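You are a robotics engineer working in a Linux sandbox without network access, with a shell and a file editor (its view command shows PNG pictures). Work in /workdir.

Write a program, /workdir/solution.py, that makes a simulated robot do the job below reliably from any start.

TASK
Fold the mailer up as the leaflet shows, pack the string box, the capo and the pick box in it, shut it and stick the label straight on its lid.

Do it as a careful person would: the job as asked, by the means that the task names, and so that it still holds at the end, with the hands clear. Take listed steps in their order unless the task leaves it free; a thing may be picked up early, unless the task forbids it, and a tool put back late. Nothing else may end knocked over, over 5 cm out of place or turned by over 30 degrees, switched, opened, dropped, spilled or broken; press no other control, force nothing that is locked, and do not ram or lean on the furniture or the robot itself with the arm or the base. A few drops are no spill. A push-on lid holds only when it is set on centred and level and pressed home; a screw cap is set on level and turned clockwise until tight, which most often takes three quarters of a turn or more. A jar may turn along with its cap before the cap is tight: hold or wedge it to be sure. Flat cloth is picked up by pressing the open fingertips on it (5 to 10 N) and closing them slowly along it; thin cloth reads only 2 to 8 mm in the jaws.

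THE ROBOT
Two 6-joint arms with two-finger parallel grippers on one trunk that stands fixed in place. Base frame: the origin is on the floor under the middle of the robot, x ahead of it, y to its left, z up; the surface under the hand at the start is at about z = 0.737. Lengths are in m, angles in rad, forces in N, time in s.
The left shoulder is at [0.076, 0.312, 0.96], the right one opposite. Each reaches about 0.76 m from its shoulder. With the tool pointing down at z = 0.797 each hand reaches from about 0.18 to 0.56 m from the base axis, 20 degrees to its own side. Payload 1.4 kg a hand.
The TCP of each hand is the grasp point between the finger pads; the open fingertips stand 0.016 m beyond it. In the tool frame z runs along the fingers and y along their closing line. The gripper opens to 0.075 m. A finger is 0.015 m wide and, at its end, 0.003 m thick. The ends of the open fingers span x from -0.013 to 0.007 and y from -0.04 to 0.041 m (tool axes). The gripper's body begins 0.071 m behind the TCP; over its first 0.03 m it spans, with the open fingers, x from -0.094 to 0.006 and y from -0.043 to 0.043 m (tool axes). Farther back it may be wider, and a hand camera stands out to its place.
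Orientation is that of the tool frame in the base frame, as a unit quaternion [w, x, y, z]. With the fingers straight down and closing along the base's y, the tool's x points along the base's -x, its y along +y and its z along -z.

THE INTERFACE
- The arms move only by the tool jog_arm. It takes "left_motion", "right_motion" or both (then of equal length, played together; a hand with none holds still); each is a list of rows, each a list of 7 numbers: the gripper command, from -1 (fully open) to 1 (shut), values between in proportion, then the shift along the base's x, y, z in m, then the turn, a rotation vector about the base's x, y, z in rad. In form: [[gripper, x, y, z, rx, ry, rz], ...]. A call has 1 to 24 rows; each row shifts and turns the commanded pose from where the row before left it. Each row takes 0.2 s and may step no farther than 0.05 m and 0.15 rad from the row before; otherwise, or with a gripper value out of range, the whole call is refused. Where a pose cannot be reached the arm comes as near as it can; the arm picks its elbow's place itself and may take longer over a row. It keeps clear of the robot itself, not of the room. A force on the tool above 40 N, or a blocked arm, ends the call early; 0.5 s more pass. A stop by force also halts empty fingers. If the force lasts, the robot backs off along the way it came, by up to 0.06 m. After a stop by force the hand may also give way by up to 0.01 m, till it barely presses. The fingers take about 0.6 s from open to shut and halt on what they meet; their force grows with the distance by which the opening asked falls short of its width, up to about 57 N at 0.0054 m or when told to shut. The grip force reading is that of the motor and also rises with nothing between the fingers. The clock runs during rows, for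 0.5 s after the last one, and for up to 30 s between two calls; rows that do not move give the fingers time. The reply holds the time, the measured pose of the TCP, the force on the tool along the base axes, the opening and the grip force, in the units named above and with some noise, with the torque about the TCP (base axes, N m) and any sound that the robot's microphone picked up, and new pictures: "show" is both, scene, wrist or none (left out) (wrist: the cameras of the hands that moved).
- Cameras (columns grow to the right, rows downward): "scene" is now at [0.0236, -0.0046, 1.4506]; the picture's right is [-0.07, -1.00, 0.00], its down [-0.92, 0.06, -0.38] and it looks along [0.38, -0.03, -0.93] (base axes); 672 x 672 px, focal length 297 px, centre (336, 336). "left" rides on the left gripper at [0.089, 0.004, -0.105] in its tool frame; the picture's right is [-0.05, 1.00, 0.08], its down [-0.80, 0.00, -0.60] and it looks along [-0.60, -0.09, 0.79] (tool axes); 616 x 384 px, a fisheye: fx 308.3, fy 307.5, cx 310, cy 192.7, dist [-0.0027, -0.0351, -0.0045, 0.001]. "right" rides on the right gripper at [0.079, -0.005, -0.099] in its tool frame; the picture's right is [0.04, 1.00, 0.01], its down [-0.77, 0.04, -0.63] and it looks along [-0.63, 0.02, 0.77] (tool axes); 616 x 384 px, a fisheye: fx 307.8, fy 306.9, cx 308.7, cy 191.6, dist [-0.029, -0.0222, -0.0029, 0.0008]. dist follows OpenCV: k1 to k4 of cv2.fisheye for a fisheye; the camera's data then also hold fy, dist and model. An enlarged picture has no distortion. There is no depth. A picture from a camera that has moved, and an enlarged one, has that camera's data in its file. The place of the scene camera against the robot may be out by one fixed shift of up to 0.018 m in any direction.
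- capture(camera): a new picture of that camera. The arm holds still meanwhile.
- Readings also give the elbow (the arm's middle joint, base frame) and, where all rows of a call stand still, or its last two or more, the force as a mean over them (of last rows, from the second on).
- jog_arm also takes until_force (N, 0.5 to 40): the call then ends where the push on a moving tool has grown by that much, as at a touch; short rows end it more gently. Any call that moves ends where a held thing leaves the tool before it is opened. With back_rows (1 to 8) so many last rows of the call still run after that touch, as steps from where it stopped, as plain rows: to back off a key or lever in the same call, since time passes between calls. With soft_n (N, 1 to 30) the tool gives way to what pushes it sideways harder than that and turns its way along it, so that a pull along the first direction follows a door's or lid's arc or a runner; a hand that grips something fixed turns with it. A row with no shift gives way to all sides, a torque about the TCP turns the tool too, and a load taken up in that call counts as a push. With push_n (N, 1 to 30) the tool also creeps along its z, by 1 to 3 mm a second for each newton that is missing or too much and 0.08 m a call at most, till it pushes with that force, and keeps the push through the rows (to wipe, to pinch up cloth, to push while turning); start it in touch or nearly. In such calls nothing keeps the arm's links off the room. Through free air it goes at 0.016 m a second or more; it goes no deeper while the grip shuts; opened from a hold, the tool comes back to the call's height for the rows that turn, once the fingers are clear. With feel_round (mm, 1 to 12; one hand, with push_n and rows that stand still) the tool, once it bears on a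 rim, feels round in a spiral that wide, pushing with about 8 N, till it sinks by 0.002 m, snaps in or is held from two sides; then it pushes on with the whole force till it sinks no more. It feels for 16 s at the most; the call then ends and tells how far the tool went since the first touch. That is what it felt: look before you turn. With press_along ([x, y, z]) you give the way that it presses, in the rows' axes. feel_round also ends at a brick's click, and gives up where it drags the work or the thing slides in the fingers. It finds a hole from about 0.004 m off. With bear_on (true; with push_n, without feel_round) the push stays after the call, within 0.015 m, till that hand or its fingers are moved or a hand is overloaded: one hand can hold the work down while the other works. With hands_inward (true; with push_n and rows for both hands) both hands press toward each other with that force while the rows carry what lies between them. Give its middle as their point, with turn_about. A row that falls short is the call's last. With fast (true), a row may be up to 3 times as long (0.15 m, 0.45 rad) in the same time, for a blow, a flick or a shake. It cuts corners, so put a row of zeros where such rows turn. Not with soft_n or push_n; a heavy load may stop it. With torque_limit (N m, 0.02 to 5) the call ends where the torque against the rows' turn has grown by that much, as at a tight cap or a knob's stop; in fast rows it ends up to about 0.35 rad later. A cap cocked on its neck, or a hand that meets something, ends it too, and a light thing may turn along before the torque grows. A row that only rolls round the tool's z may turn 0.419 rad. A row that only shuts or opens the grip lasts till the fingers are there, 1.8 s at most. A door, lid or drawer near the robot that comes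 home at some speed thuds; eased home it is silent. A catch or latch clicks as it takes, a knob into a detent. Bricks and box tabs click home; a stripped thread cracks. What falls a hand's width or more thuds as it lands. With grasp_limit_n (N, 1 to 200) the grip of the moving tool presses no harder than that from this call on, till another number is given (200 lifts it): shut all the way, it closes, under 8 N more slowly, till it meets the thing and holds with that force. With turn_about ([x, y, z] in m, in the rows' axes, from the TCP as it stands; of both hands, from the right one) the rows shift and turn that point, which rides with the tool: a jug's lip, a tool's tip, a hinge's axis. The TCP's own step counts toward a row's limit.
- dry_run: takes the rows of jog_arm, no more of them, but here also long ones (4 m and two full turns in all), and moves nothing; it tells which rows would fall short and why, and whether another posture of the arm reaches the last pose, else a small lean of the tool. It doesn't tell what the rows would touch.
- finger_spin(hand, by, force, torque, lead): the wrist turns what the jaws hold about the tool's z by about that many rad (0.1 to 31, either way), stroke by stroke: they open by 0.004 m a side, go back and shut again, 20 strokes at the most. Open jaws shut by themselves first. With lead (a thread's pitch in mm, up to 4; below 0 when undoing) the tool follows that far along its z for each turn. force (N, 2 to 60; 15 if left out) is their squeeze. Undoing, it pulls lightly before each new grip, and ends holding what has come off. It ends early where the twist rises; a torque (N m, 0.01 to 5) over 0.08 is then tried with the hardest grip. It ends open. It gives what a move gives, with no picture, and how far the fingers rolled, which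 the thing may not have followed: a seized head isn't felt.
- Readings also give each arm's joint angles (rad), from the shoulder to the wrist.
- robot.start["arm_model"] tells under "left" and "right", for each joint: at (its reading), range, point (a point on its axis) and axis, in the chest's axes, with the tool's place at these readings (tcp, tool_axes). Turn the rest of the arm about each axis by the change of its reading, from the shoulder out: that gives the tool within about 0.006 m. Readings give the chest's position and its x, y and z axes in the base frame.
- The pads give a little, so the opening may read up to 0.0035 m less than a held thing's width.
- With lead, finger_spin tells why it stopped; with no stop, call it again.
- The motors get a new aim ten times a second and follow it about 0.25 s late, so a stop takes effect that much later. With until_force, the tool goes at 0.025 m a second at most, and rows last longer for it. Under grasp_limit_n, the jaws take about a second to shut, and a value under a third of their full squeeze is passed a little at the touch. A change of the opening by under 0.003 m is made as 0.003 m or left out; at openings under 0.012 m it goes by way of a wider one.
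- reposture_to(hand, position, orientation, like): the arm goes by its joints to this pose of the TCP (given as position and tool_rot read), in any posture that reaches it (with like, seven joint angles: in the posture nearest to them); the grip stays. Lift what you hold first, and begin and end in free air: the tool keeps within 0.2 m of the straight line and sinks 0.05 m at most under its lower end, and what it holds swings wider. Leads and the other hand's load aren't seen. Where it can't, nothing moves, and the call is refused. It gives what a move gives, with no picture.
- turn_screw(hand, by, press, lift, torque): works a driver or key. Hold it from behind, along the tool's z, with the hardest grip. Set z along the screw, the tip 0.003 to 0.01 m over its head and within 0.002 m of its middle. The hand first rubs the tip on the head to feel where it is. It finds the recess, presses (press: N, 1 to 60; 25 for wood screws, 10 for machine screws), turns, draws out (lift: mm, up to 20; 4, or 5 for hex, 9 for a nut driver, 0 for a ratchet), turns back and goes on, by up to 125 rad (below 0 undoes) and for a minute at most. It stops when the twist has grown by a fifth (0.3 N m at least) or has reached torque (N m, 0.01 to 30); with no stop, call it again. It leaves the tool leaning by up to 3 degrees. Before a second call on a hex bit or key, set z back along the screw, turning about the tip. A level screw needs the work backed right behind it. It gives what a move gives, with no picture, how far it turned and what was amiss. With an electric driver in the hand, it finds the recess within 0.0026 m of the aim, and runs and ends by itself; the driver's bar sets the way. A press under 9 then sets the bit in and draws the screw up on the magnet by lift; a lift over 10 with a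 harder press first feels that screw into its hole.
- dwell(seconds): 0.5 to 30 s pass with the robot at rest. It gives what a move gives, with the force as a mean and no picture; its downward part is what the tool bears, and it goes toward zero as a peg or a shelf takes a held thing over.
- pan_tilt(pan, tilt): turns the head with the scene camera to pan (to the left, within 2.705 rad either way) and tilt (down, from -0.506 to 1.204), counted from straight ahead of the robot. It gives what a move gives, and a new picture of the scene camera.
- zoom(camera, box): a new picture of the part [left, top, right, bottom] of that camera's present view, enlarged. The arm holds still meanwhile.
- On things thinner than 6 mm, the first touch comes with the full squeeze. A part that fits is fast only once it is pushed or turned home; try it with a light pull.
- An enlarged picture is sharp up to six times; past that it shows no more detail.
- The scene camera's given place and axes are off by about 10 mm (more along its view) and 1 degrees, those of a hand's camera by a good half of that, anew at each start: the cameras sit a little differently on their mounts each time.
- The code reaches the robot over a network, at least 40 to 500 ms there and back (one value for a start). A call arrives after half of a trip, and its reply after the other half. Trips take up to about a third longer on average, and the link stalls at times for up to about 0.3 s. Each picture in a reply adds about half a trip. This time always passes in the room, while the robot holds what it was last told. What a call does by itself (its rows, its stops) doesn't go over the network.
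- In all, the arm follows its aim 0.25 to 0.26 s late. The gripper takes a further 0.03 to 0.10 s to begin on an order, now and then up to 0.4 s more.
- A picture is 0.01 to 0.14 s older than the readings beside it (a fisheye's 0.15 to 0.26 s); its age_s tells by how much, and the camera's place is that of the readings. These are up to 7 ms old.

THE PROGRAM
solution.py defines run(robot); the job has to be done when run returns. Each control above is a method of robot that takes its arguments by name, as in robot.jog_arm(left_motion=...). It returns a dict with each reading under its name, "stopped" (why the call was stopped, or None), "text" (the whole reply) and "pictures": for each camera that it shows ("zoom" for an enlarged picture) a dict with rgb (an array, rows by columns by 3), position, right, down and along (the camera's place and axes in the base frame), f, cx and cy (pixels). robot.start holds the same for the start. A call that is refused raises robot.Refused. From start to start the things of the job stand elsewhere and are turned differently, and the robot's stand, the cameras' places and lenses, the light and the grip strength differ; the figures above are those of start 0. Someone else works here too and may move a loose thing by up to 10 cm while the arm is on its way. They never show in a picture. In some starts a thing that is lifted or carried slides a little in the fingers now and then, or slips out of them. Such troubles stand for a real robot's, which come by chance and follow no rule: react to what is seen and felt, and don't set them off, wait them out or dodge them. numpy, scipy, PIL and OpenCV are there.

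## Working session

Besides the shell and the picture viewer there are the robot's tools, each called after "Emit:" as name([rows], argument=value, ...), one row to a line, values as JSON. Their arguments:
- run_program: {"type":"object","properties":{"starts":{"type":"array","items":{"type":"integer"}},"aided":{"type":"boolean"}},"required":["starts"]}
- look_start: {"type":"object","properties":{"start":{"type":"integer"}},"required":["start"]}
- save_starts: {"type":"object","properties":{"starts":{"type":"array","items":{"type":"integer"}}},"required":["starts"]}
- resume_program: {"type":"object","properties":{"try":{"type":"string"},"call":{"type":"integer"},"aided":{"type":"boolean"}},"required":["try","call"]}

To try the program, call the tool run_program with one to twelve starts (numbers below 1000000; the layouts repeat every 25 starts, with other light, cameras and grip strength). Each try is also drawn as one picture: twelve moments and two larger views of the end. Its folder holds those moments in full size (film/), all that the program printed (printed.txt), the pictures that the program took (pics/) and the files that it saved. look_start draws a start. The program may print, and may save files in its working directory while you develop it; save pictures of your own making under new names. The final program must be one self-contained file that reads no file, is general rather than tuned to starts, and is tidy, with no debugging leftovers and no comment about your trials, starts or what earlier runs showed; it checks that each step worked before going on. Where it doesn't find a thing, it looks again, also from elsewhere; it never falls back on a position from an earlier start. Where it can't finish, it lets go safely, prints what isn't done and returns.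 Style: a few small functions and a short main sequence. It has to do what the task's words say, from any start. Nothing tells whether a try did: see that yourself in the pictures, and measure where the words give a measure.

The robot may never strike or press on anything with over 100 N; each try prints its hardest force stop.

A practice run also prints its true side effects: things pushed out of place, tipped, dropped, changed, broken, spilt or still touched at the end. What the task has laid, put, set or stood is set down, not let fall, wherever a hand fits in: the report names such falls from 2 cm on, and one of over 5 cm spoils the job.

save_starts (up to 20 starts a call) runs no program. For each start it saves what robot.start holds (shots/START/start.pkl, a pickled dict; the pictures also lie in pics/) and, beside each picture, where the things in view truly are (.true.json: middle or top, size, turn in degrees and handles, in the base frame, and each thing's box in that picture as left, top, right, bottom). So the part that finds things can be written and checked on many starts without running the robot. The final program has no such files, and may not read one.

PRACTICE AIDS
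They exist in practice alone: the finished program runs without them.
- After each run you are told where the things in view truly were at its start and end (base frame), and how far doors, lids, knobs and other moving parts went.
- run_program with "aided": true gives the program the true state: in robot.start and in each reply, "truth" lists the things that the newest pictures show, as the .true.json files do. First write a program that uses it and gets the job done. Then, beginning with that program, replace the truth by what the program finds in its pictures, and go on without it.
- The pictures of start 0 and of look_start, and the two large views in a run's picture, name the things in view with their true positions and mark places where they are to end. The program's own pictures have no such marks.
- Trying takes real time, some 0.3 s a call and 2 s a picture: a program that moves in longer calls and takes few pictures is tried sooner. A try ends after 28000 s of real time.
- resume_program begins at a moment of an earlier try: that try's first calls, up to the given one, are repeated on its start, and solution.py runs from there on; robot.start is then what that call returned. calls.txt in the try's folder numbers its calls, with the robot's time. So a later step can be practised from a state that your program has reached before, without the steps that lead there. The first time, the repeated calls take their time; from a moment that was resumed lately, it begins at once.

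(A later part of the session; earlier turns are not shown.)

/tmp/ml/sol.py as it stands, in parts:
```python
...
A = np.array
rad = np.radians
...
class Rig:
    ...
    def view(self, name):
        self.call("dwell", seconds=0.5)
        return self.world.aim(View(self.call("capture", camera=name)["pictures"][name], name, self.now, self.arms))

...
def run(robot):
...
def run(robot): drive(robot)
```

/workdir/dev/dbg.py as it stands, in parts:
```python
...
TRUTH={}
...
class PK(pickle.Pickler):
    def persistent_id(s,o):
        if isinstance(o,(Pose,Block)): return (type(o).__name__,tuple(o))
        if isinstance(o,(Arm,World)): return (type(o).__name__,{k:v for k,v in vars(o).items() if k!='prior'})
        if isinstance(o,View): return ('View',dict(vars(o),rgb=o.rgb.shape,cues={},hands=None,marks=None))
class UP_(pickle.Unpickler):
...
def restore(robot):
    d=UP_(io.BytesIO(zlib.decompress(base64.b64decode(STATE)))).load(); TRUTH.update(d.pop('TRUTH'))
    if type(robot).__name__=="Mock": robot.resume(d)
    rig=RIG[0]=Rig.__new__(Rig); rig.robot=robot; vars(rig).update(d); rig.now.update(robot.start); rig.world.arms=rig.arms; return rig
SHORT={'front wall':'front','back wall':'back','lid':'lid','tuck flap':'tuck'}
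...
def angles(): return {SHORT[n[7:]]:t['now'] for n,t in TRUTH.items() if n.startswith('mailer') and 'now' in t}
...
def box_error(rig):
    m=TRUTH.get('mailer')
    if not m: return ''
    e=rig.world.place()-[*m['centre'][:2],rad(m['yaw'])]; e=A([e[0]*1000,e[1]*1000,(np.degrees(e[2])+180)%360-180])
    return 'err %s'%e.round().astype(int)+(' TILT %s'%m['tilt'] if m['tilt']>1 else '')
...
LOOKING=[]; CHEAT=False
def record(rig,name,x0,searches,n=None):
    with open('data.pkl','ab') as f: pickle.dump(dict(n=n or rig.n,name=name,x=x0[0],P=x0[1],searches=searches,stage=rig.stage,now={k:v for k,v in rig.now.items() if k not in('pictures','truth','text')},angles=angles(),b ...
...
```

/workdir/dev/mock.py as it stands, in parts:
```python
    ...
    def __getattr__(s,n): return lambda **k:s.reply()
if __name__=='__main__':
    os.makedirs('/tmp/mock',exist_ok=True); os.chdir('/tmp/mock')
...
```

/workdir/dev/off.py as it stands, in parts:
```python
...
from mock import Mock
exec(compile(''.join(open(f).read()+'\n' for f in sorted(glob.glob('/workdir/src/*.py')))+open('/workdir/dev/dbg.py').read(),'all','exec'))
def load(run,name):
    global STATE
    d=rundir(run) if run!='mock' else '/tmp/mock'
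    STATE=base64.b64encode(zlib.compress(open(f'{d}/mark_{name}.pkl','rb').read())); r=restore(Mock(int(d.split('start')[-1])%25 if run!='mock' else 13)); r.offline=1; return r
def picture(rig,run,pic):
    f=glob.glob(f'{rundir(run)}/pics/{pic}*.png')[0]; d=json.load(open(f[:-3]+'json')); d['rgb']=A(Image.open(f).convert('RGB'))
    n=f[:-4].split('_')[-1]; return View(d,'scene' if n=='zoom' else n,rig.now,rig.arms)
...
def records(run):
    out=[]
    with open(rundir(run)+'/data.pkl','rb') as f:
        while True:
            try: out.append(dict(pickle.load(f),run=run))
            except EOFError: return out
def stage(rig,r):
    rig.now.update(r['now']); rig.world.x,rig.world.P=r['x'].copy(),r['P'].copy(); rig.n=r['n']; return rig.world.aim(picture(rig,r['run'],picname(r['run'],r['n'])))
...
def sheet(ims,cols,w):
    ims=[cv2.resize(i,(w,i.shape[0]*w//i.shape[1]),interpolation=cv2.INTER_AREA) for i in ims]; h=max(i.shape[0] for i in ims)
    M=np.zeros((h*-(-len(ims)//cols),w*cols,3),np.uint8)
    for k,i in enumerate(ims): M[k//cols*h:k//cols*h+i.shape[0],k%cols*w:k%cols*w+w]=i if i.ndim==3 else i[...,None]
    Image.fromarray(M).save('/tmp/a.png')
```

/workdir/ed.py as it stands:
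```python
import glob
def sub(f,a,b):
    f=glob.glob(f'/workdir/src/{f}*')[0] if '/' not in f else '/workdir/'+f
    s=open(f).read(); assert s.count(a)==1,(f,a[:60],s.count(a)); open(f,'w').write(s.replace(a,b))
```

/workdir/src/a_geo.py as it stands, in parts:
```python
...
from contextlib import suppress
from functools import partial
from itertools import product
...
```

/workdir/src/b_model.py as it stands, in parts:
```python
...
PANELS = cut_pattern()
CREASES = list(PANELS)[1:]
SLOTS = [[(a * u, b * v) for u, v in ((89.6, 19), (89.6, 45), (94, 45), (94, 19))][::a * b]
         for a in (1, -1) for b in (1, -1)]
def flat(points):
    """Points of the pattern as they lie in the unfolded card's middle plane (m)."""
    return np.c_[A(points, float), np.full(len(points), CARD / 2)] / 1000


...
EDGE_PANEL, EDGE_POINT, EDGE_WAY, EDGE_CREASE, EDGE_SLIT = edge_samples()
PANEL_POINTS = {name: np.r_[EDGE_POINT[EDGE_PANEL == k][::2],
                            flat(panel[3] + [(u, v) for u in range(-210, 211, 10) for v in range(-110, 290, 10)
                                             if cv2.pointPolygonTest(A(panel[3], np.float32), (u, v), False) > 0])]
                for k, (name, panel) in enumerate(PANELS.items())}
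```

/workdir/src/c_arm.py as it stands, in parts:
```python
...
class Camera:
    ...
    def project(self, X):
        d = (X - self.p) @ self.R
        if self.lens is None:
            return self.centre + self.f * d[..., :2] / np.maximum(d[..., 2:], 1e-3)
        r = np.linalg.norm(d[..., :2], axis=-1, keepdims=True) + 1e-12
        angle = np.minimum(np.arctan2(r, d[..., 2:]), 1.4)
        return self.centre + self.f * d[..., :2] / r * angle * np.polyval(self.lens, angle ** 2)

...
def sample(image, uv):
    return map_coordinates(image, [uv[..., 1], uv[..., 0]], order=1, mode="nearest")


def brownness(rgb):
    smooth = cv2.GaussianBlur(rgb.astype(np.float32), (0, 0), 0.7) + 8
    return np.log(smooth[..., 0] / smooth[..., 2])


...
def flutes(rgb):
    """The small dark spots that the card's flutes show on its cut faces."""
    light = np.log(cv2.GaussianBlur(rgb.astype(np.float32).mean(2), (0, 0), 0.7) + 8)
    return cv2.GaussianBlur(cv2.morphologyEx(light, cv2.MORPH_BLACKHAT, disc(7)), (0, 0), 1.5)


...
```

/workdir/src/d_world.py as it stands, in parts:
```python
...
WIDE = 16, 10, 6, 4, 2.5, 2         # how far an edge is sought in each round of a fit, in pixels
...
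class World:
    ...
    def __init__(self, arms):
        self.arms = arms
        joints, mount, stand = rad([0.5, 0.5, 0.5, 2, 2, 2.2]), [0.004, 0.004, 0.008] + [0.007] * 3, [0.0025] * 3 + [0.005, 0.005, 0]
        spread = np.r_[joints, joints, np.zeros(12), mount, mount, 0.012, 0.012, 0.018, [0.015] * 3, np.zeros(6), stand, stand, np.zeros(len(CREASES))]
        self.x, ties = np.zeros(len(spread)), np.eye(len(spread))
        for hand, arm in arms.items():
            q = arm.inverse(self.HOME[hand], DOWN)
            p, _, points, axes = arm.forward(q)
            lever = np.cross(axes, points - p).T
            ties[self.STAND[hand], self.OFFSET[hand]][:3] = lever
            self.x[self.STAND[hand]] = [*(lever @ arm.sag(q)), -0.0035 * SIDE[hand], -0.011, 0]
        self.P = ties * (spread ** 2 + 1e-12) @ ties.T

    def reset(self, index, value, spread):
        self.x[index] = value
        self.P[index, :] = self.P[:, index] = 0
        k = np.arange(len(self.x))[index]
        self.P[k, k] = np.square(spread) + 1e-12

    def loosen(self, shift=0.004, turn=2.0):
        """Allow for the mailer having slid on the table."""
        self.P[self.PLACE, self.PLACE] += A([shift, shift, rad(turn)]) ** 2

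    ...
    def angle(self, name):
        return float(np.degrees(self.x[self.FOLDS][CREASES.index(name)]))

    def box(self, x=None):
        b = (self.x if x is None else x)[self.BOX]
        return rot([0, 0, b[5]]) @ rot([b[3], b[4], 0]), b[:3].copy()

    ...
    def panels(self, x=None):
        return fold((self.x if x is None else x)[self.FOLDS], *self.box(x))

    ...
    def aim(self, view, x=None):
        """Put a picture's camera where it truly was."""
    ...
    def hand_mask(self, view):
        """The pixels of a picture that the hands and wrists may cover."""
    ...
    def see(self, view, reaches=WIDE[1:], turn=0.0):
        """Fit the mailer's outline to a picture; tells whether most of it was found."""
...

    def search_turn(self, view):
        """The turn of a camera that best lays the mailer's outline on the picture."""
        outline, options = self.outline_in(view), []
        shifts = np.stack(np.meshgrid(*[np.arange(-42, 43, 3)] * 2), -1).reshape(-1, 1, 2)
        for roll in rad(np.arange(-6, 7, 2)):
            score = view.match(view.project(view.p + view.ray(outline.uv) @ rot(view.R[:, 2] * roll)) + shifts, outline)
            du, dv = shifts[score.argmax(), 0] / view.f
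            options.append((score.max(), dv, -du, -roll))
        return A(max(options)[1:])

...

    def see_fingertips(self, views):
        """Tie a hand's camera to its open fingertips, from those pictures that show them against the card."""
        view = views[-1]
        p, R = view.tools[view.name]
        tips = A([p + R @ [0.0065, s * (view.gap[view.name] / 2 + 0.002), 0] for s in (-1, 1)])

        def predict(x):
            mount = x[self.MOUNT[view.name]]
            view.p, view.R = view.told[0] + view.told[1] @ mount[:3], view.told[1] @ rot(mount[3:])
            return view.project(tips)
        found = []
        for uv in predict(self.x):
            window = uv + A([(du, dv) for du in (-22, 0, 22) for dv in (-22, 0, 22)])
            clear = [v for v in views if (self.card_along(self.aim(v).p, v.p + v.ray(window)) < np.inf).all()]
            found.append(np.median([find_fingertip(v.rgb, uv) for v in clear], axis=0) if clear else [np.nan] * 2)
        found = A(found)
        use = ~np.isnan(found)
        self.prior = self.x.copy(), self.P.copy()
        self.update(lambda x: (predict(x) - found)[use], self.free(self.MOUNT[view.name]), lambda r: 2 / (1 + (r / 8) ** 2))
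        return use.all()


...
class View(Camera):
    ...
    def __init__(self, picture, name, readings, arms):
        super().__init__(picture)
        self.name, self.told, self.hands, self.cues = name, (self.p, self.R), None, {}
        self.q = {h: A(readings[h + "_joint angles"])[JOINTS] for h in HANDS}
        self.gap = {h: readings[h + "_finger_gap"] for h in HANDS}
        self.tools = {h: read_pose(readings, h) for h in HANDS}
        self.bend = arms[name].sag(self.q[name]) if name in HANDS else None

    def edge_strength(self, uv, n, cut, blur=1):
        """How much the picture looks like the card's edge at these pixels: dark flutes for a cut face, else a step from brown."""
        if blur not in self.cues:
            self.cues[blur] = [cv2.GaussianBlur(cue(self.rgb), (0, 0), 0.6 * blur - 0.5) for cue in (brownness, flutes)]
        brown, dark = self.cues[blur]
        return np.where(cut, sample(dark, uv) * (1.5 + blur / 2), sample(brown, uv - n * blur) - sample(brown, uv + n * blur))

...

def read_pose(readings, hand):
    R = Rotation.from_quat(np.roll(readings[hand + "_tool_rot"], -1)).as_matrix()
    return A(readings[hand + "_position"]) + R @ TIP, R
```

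View /tmp/a.png

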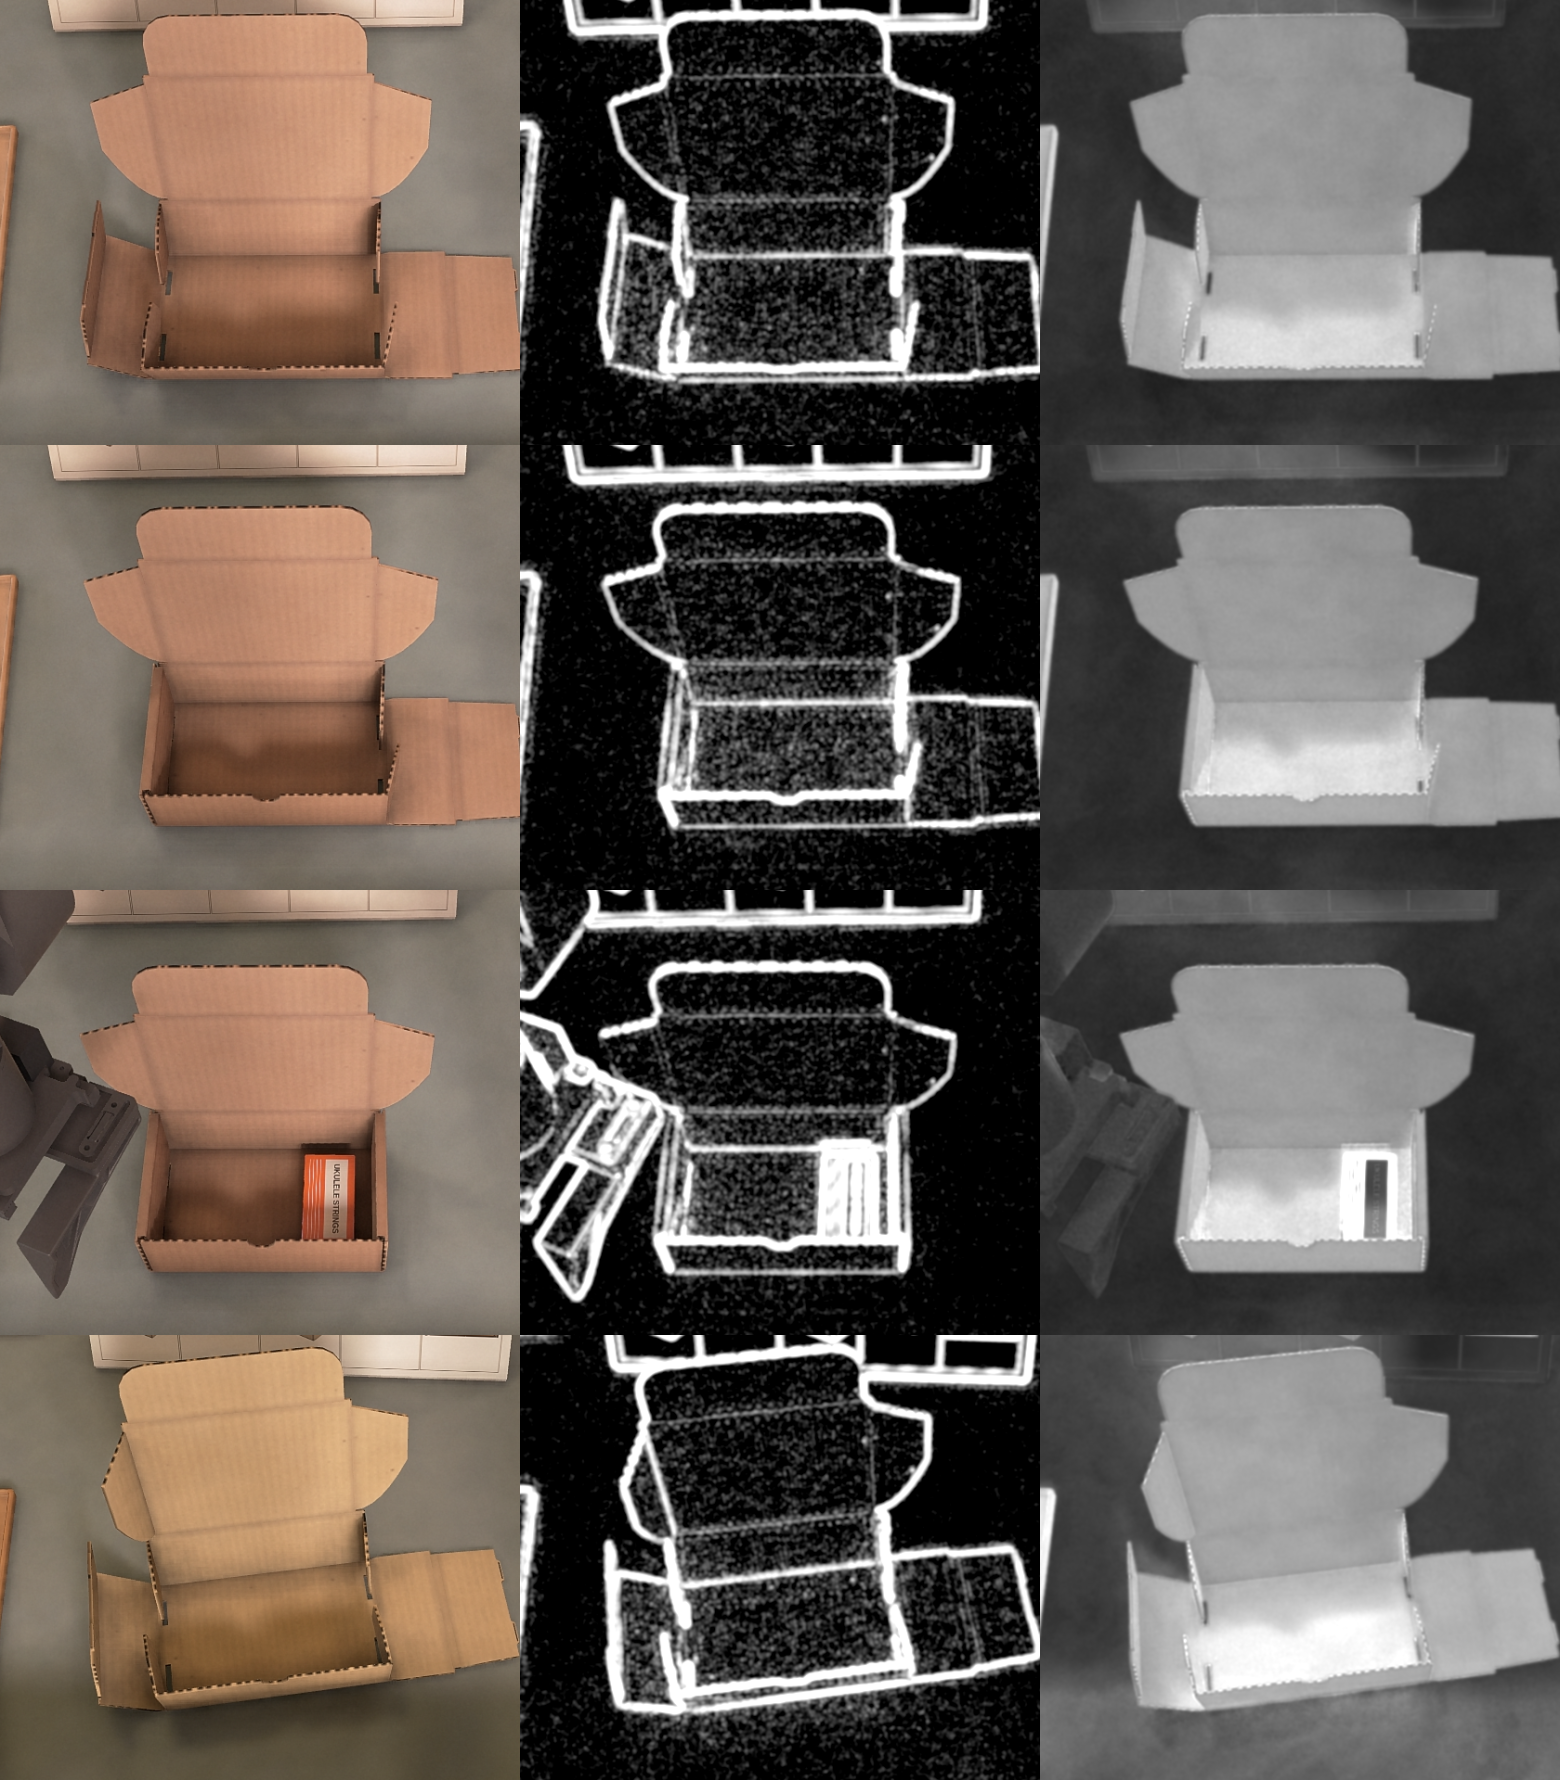

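```bash
cd /workdir; python3 - <<'E'
from ed import sub
s=open('src/d_world.py').read()
a=s.index('    def search_turn(self, view):'); b=s.index('    def see_fingertips')
s=s[:a]+'''    def sketch(self, view):
        """The mailer's faces, creases and cut edges as a picture would show them, at half its size."""
        canvas, shapes = np.zeros(view.clues.shape, np.uint8), [SIDES[name] @ R.T + t for name, (R, t) in self.panels().items()]
        eye = self.aim(view).p
        for name, shape in sorted(zip(PANELS, shapes), key=lambda s: (3 * s[1][..., 2] - np.linalg.norm(s[1] - eye, axis=-1)).mean()):
            lines, bent, slots = np.int32(view.project(shape) * 8 - 3.5), SIDE_BENT[name], 4 * len(SLOTS) * (name == "floor")
            cv2.fillPoly(canvas, [lines[slots:, 0].copy()], (255, 0, 0), cv2.LINE_AA, 4)
            cv2.polylines(canvas, list(lines[bent]), False, (160, 255, 0), 1, cv2.LINE_AA, 4)
            cv2.polylines(canvas, list(lines[~bent]), False, (160, 0, 255), 1, cv2.LINE_AA, 4)
        return canvas

    def search(self, view, changes, price=0.0):
        """Make that one of these changes to the state by which the mailer best fits a picture; each has its price."""
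        if view.hands is None:
            view.hands = self.hand_mask(self.aim(view))
        clues, start, scores = view.clues * (view.hands[::2, ::2, None] == 0), self.x.copy(), []
        for change in changes:
            self.x = start + change
            scores.append(np.vdot(self.sketch(view).astype(np.float32), clues) / 255)
        self.x = start + changes[(A(scores) - price).argmax()]

    def nudge(self, view, ways, scales):
        """Search along each of these ways through the state in turn, in ever finer steps."""
        for scale, way in product(scales, ways):
            steps = np.arange(-4, 5) * scale
            self.search(view, np.outer(steps, way), 0.5 * np.abs(steps))

    def bending(self, **degrees):
        """The change of the state that bends these creases by so much."""
        return np.r_[np.zeros(self.FOLDS.start), rad([degrees.get(name, 0) for name in CREASES])]

    def search_folds(self, view, choices):
        """Of the angles to choose from for each crease, take those that best fit a picture."""
        bends = A(list(product(*choices.values()))) - [self.angle(name) for name in choices]
        self.search(view, [self.bending(**dict(zip(choices, bend))) for bend in bends], 0.2 * np.abs(bends).sum(1))

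    def find(self, view, *searches):
        """Find the mailer near its place and its raised panels near their angles. Each search holds angles to choose from as well."""
        slides = np.eye(len(self.x))[self.PLACE] * [[0.001], [0.001], [0.005]]
        self.nudge(view, slides, (16, 8, 4, 2, 1))
        for choices in searches:
            self.search_folds(view, choices)
        lying = [name for name, (R, t) in self.panels().items() if (PANEL_POINTS[name] @ R[2] + t[2]).max() < self.box()[1][2] + 0.007]
        loose = [name for name in CREASES if name not in lying + self.locked]
        bends = [self.bending(**{name: 1}) for name in loose] + [
            self.bending(**{a: 1, b: -1.4}) for a, b in (("back", "lid"), ("outerL", "topL"), ("outerR", "topR")) if a in loose]
        self.nudge(view, [*bends, *slides / 2], (5, 2, 1))
        self.reset(self.FOLDS, self.x[self.FOLDS], rad(1.5) * np.isin(CREASES, loose))
        self.loosen()
        return self.see(view, WIDE[3:])

'''+s[b:]
a=s.index('    def edge_strength'); b=s.index('def read_pose')
s=s[:a]+'''    @cached_property
    def cues(self):
        return brownness(self.rgb), flutes(self.rgb)

    @cached_property
    def clues(self):
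        """How much each pixel, at half the picture's size, speaks for or against a face of card, a crease and a cut edge."""
        brown, light = self.cues[0], np.log(cv2.GaussianBlur(self.rgb.astype(np.float32), (0, 0), 0.8) + 20)
        card = np.percentile(brown[::4, ::4], 40) + 0.15 if self.name == "scene" else np.percentile(brown[::4, ::4], 75) - 0.17
        fine = cv2.GaussianBlur(np.abs(light - cv2.GaussianBlur(light, (0, 0), 2)).sum(2), (0, 0), 1.8) + 1e-3
        fine = np.log(fine / np.median(fine))
        clues = np.stack([np.clip((brown - card) * 6, -0.5, 0.5), np.clip(fine - 0.5, -0.5, 0.7), np.clip(fine - 1.4, -1, 1.6)], -1)
        return cv2.resize(clues, None, fx=0.5, fy=0.5, interpolation=cv2.INTER_AREA)

    def edge_strength(self, uv, n, cut):
        """How much the picture looks like the card's edge at these pixels: dark flutes for a cut face, else a step from brown."""
        brown, dark = self.cues
        return np.where(cut, 2 * sample(dark, uv), sample(brown, uv - n) - sample(brown, uv + n))


'''+s[b:]
s=s.replace("self.name, self.told, self.hands, self.cues = name, (self.p, self.R), None, {}","self.name, self.told, self.hands = name, (self.p, self.R), None")
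s=s.replace("""        self.arms = arms
        joints, mount""","""        self.arms, self.locked = arms, []       # the creases that cannot move any more
        joints, mount""")
open('src/d_world.py','w').write(s)
open('src/b_model.py','a').write('''SIDES = {name: np.concatenate([np.stack([flat(poly), flat(poly[1:] + poly[:1])], 1) for poly in SLOTS * (name == "floor") + [panel[3]]])
         for name, panel in PANELS.items()}
SIDE_BENT = {name: cKDTree(EDGE_POINT[EDGE_CREASE]).query(sides.mean(1))[0] < 0.003 for name, sides in SIDES.items()}
''')
sub('a_','from functools import partial','from functools import cached_property, partial')
sub('dev/dbg.py',"dict(vars(o),rgb=o.rgb.shape,cues={},hands=None,marks=None)","{k:v for k,v in dict(vars(o),rgb=o.rgb.shape,hands=None,marks=None).items() if k not in('cues','clues')}")
sub('dev/dbg.py',"rig.world.arms=rig.arms; return rig","rig.world.arms=rig.arms; vars(rig.world).setdefault('locked',[]); return rig")
E
cat > dev/ev.py <<'E'
exec(open('/workdir/dev/off.py').read())
print=builtins.print
def drawn(rig,v,text=''):
    c=cv2.resize(rig.world.sketch(v),None,fx=2,fy=2); im=v.rgb.astype(float); a=c[...,1:].max(2)[...,None]/255*.55
    im=(im*(1-a)+a*np.where(c[...,1:2]>c[...,2:],[0,120,255],[0,255,0])).astype(np.uint8)
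    uv,g=v.marks
    for q in uv[~g]: cv2.circle(im,(int(q[0]+.5),int(q[1]+.5)),1,(255,0,0),-1)
    im=np.ascontiguousarray(im[70:590] if v.name=='scene' else im); cv2.putText(im,text,(5,im.shape[0]-10),0,.8,(255,255,0),2); return im
if __name__=='__main__':
  ims=[]
  for arg in sys.argv[1:]:
    run,*ns=arg.split(','); rig=load(run,0); w=rig.world; est=None
    for r in records(run):
        if r['searches'] is None or ns and str(r['n']) not in ns: continue
        v=stage(rig,r); t=time.time(); ok=w.find(v,*r['searches']); TRUTH['mailer']=r['box']
        names=[k for c in r['searches'] for k in c]
        print(run[4:],r['n'],'%.2f'%v.share,box_error(rig),'%.1fs'%(time.time()-t),' '.join(f"{'*'*(k in names)}{k}={a:.0f}~{w.angle(k):.0f}" for k,a in r['angles'].items() if abs(a-w.angle(k))>5))
        if ns: ims.append(drawn(rig,v,str(r['n'])))
  if ims: sheet(ims,3 if len(ims)>4 else 2,560 if len(ims)>4 else 672)
E
python3 dev/ev.py 101_start16 | sed 's/err \[ *-\?[01] *-\?[01] *-\?[01]\]//' | head -42
```

```text
start16 71 0.95  0.3s 
start16 82 0.93  0.2s 
start16 94 0.93  0.2s 
start16 118 0.84  0.4s 
start16 159 0.92  0.4s 
start16 195 0.75  0.6s lid=-0~8
start16 210 0.78  0.5s 
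start16 225 0.72  0.6s lid=8~-0
start16 241 0.84  0.6s *bearL=9~-2 *back=142~83
start16 247 0.59  0.6s back=142~98 wingL=-1~-23 lid=12~-2 tuck=0~-26
start16 261 0.10 err [24  5  7] 0.5s fearR=-5~1 fearL=-3~3 bearL=-3~-33 front=75~50 back=142~148 wingL=-1~-33 lid=12~4 bearR=-1~-9 wingR=0~-10
start16 268 0.50 err [2 0 0] 0.6s back=80~121 wingL=-1~16 lid=12~-35 tuck=0~-32 wingR=0~22
start16 282 0.79  0.5s 
start16 294 0.67  0.5s 
start16 301 0.67  0.6s tuck=0~-6
start16 318 0.72  0.6s 
start16 333 0.74  0.5s 
start16 346 0.76  0.5s 
start16 361 0.78  0.5s 
start16 376 0.75  0.5s 
start16 393 0.71  0.6s 
start16 408 0.68  0.5s tuck=0~-6
start16 414 0.67  0.6s tuck=0~-6
start16 426 0.71  0.5s 
start16 432 0.74  0.6s 
start16 447 0.70 err [2 0 0] 0.6s tuck=0~-6
start16 473 0.74 err [2 1 0] 1.3s *topL=66~71
start16 479 0.77  1.2s 
start16 500 0.75  1.2s innerL=14~-1 *topL=81~93 bearL=116~99
start16 549 0.76  1.2s innerL=70~96 *topL=42~11 *outerL=54~59 fearL=90~97 bearL=88~101 lid=10~0
start16 593 0.79  1.2s fearL=90~81 bearL=90~82 lid=10~1
start16 599 0.76  1.2s fearL=90~81 bearL=90~83 wingL=-1~7 lid=10~0 tuck=0~7 wingR=-1~6
start16 633 0.79  1.3s fearL=90~81 bearL=90~83 lid=10~0
start16 660 0.84  1.3s fearR=90~95 fearL=90~81 bearL=90~80 lid=10~1 bearR=90~98
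start16 662 0.82  0.7s fearR=90~96 fearL=90~80 bearL=90~79 lid=10~1 bearR=90~99
start16 686 0.84  0.7s fearR=90~98 fearL=90~83 bearL=90~83 topR=83~63 bearR=90~100
start16 689 0.85  0.7s fearR=90~98 fearL=90~80 bearL=90~79 topR=83~63 bearR=90~100
start16 697 0.86 err [2 1 1] 0.7s fearR=90~98 fearL=90~81 bearL=90~79 topR=83~63 bearR=90~99
start16 717 0.84  0.7s fearR=90~99 fearL=90~79 bearL=90~80 topR=83~65 bearR=90~98
start16 725 0.85  0.7s fearR=90~99 fearL=90~80 bearL=90~78 topR=83~65 bearR=90~98
start16 744 0.80  0.7s fearR=90~102 fearL=90~77 bearL=90~78 innerR=96~81 topR=83~71 bearR=90~100
start16 752 0.79  0.7s fearR=90~102 fearL=90~78 bearL=90~78 innerR=96~81 topR=83~72 bearR=90~100
```

```bash
cd /workdir && ls && wc -l src/*.py dev/*.py && cat src/a_geo.py src/b_model.py
```

```text
allmock
data
dev
ed.py
m.py
mk.py
mo
mont.py
old
pics
runs
shots
solution.py
src
start0
tr
    74 src/a_geo.py
    84 src/b_model.py
   152 src/c_arm.py
   336 src/d_world.py
   277 src/e_rig.py
   188 src/f_find.py
   250 src/g_hold.py
   173 src/h_walls.py
   128 src/i_sides.py
    62 src/j_pack.py
   121 src/k_lid.py
    70 src/l_label.py
    35 src/m_main.py
     1 dev/all.py
    95 dev/base.py
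     2 dev/cheat.py
   193 dev/dbg.py
    19 dev/ev.py
    19 dev/fr.py
    10 dev/lib.py
    39 dev/mock.py
    33 dev/off.py
    16 dev/probe.py
    15 dev/reach.py
    15 dev/rect.py
    14 dev/sl.py
    12 dev/tips.py
    20 dev/top.py
    60 dev/vis.py
  2513 total
import re
from contextlib import suppress
from functools import cached_property, partial
from itertools import product
from typing import NamedTuple

import cv2
import numpy as np
from scipy.ndimage import map_coordinates
from scipy.spatial import cKDTree
from scipy.spatial.transform import Rotation

A = np.array
rad = np.radians
HANDS = LEFT, RIGHT = "left", "right"
SIDE = {LEFT: -1, RIGHT: 1}
OTHER = {LEFT: RIGHT, RIGHT: LEFT}
UP, LEVEL = A([0.0, 0.0, 1.0]), A([1.0, 1.0, 0.0])


class Trouble(Exception):
    """A step cannot be done or did not work."""


class Doubt(Trouble):
    """A thing may have been moved; nothing has been tried yet."""


# ---------------------------------------------------------------- geometry

def unit(v):
    v = A(v, float)
    return v / np.linalg.norm(v, axis=-1, keepdims=True)


def short(value, wanted, scale):
    """A cost for falling short of what is wanted."""
    return (np.maximum(wanted - value, 0) / scale) ** 2


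def rot(v):
    """Matrix of a rotation vector, or matrices of many."""
    v = A(v, float)
    return cv2.Rodrigues(v)[0] if v.ndim == 1 else Rotation.from_rotvec(v.reshape(-1, 3)).as_matrix().reshape(*v.shape, 3)


def rotvec(R):
    return cv2.Rodrigues(R)[0].ravel()


def motion(a, b):
    """The rigid motion (R, t) from one place (x, y, yaw) on the table to another."""
    R = rot(UP * (b - a))
    return R, (b - R @ a) * LEVEL


def frame(z, x=None, y=None):
    """Tool axes with the fingers along z and x (or else y) as near as may be to the way given."""
    z = unit(z)
    x = np.cross(y, z) if x is None else A(x, float)
    x = unit(x - z * (x @ z))
    return np.stack([x, np.cross(z, x), z], 1)


DOWN = frame([0, 0, -1], x=[-1, 0, 0])


def leaning(toward, tilt, roll):
    """Tool axes for a hand whose body leans by tilt toward a level direction, its camera rolled away from the robot."""
    return rot(np.cross(UP, unit(toward)) * rad(tilt)) @ rot(UP * rad(roll)) @ DOWN


LEANS = [(tilt, leaning([np.cos(toward), np.sin(toward), 0], tilt, roll)) for tilt in (0, 15, 30, 43, 55)
         for toward in rad(np.arange(0, 360 if tilt else 1, 30)) for roll in range(-120, 121, 30)]
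# ---------------------------------------------------------------- the mailer's cut pattern
# Mailer frame: origin under the middle of its floor, u to the right, v toward the lid, in mm.

CARD = 2.8


def mirrored(half):
    return half + [(-u, v) for u, v in half[::-1]]


def cut_pattern():
    """For each panel: its parent, a point of the crease between them, the crease's axis, its outline."""
    panels = {
        "floor": (None, (0, 0), (1, 0), mirrored([(98.4, -61.4), (98.4, 61.4)])),
        "front": ("floor", (0, -61.4), (-1, 0),
                  mirrored([(0, -106.5), (7, -109.4), (10.5, -116.4), (95, -116.4), (95, -61.4)])),
        "back": ("floor", (0, 61.4), (1, 0), mirrored([(95, 61.4), (95, 116.5)])),
        "lid": ("back", (0, 116.5), (1, 0), mirrored([(87, 116.5), (87, 236)])),
        "tuck": ("lid", (0, 236), (1, 0), mirrored([(82.4, 236), (82.4, 262), (80, 273), (72, 281.3), (61, 284)])),
    }
    ear = [(95, 64), (149.5, 64), (152.2, 67), (152.2, 98.5), (128, 111.7), (95, 114.4)]
    wing = [(87, 118), (99, 122.5), (111.5, 133.5), (123.5, 151), (132.8, 170), (132.8, 212.8), (87, 228.6)]
    inner = [(213, 20), (216.2, 22), (216.2, 42.5), (213, 44.5), (213, 55.6), (160, 58.5)]
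    for k, s in (("R", 1), ("L", -1)):
        for name, parent, u0, outline in (
                ("fear", "front", 95, [(u, -v) for u, v in ear[::-1]]),
                ("bear", "back", 95, ear),
                ("outer", "floor", 98.4, [(98.4, -62), (153.4, -62), (153.4, 62), (98.4, 62)]),
                ("top", "outer" + k, 153.4, [(153.4, -58.7), (160, -58.5), (160, 58.5), (153.4, 58.7)]),
                ("inner", "top" + k, 160, [(u, -v) for u, v in inner[::-1]] + inner),
                ("wing", "lid", 87, wing)):
            panels[name + k] = (parent, (s * u0, 0), (0, -s), [(s * u, v) for u, v in outline][::s])
    return panels


PANELS = cut_pattern()
CREASES = list(PANELS)[1:]
SLOTS = [[(a * u, b * v) for u, v in ((89.6, 19), (89.6, 45), (94, 45), (94, 19))][::a * b]
         for a in (1, -1) for b in (1, -1)]


def flat(points):
    """Points of the pattern as they lie in the unfolded card's middle plane (m)."""
    return np.c_[A(points, float), np.full(len(points), CARD / 2)] / 1000


def fold(angles, R0=np.eye(3), t0=np.zeros(3)):
    """The rigid motion (R, t) of every panel for these crease angles."""
    out = {"floor": (R0, t0)}
    for name, angle in zip(CREASES, angles):
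        parent, (u, v), (a, b), _ = PANELS[name]
        R, t = out[parent]
        r, c = rot([a * angle, b * angle, 0]), A([u, v, CARD / 2]) / 1000
        out[name] = (R @ r, t + R @ (c - r @ c))
    return out


def edge_samples(step=4):
    """Points along the pattern's edges: panel number, place, direction, and whether it is a crease or a slit."""
    outlines = [A(p[3], np.float32) for p in PANELS.values()]
    rows = []
    for k, poly in enumerate(outlines + [A(s, np.float32) for s in SLOTS]):
        for a, b in zip(poly, np.roll(poly, -1, 0)):
            length = np.linalg.norm(b - a)
            if length < 7:
                continue
            d, n = (b - a) / length, max(1, int((length - 4) / step))
            for s in 2 + (length - 4) * (np.arange(n) + 0.5) / n:
                p, slot = a + d * s, k >= len(outlines)
                near = [not slot and any(cv2.pointPolygonTest(o, (float(p[0] + d[1] * w), float(p[1] - d[0] * w)), False) >= 0
                                         for o in outlines) for w in (0.3, 4)]
                rows.append((0 if slot else k, *p, *d, near[0], near[1] and not near[0]))
    rows = A(rows)
    return rows[:, 0].astype(int), flat(rows[:, 1:3]), np.c_[rows[:, 3:5], 0 * rows[:, 0]], rows[:, 5] > 0, rows[:, 6] > 0


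EDGE_PANEL, EDGE_POINT, EDGE_WAY, EDGE_CREASE, EDGE_SLIT = edge_samples()
PANEL_POINTS = {name: np.r_[EDGE_POINT[EDGE_PANEL == k][::2],
                            flat(panel[3] + [(u, v) for u in range(-210, 211, 10) for v in range(-110, 290, 10)
                                             if cv2.pointPolygonTest(A(panel[3], np.float32), (u, v), False) > 0])]
                for k, (name, panel) in enumerate(PANELS.items())}
SIDES = {name: np.concatenate([np.stack([flat(poly), flat(poly[1:] + poly[:1])], 1) for poly in SLOTS * (name == "floor") + [panel[3]]])
         for name, panel in PANELS.items()}
SIDE_BENT = {name: cKDTree(EDGE_POINT[EDGE_CREASE]).query(sides.mean(1))[0] < 0.003 for name, sides in SIDES.items()}
```

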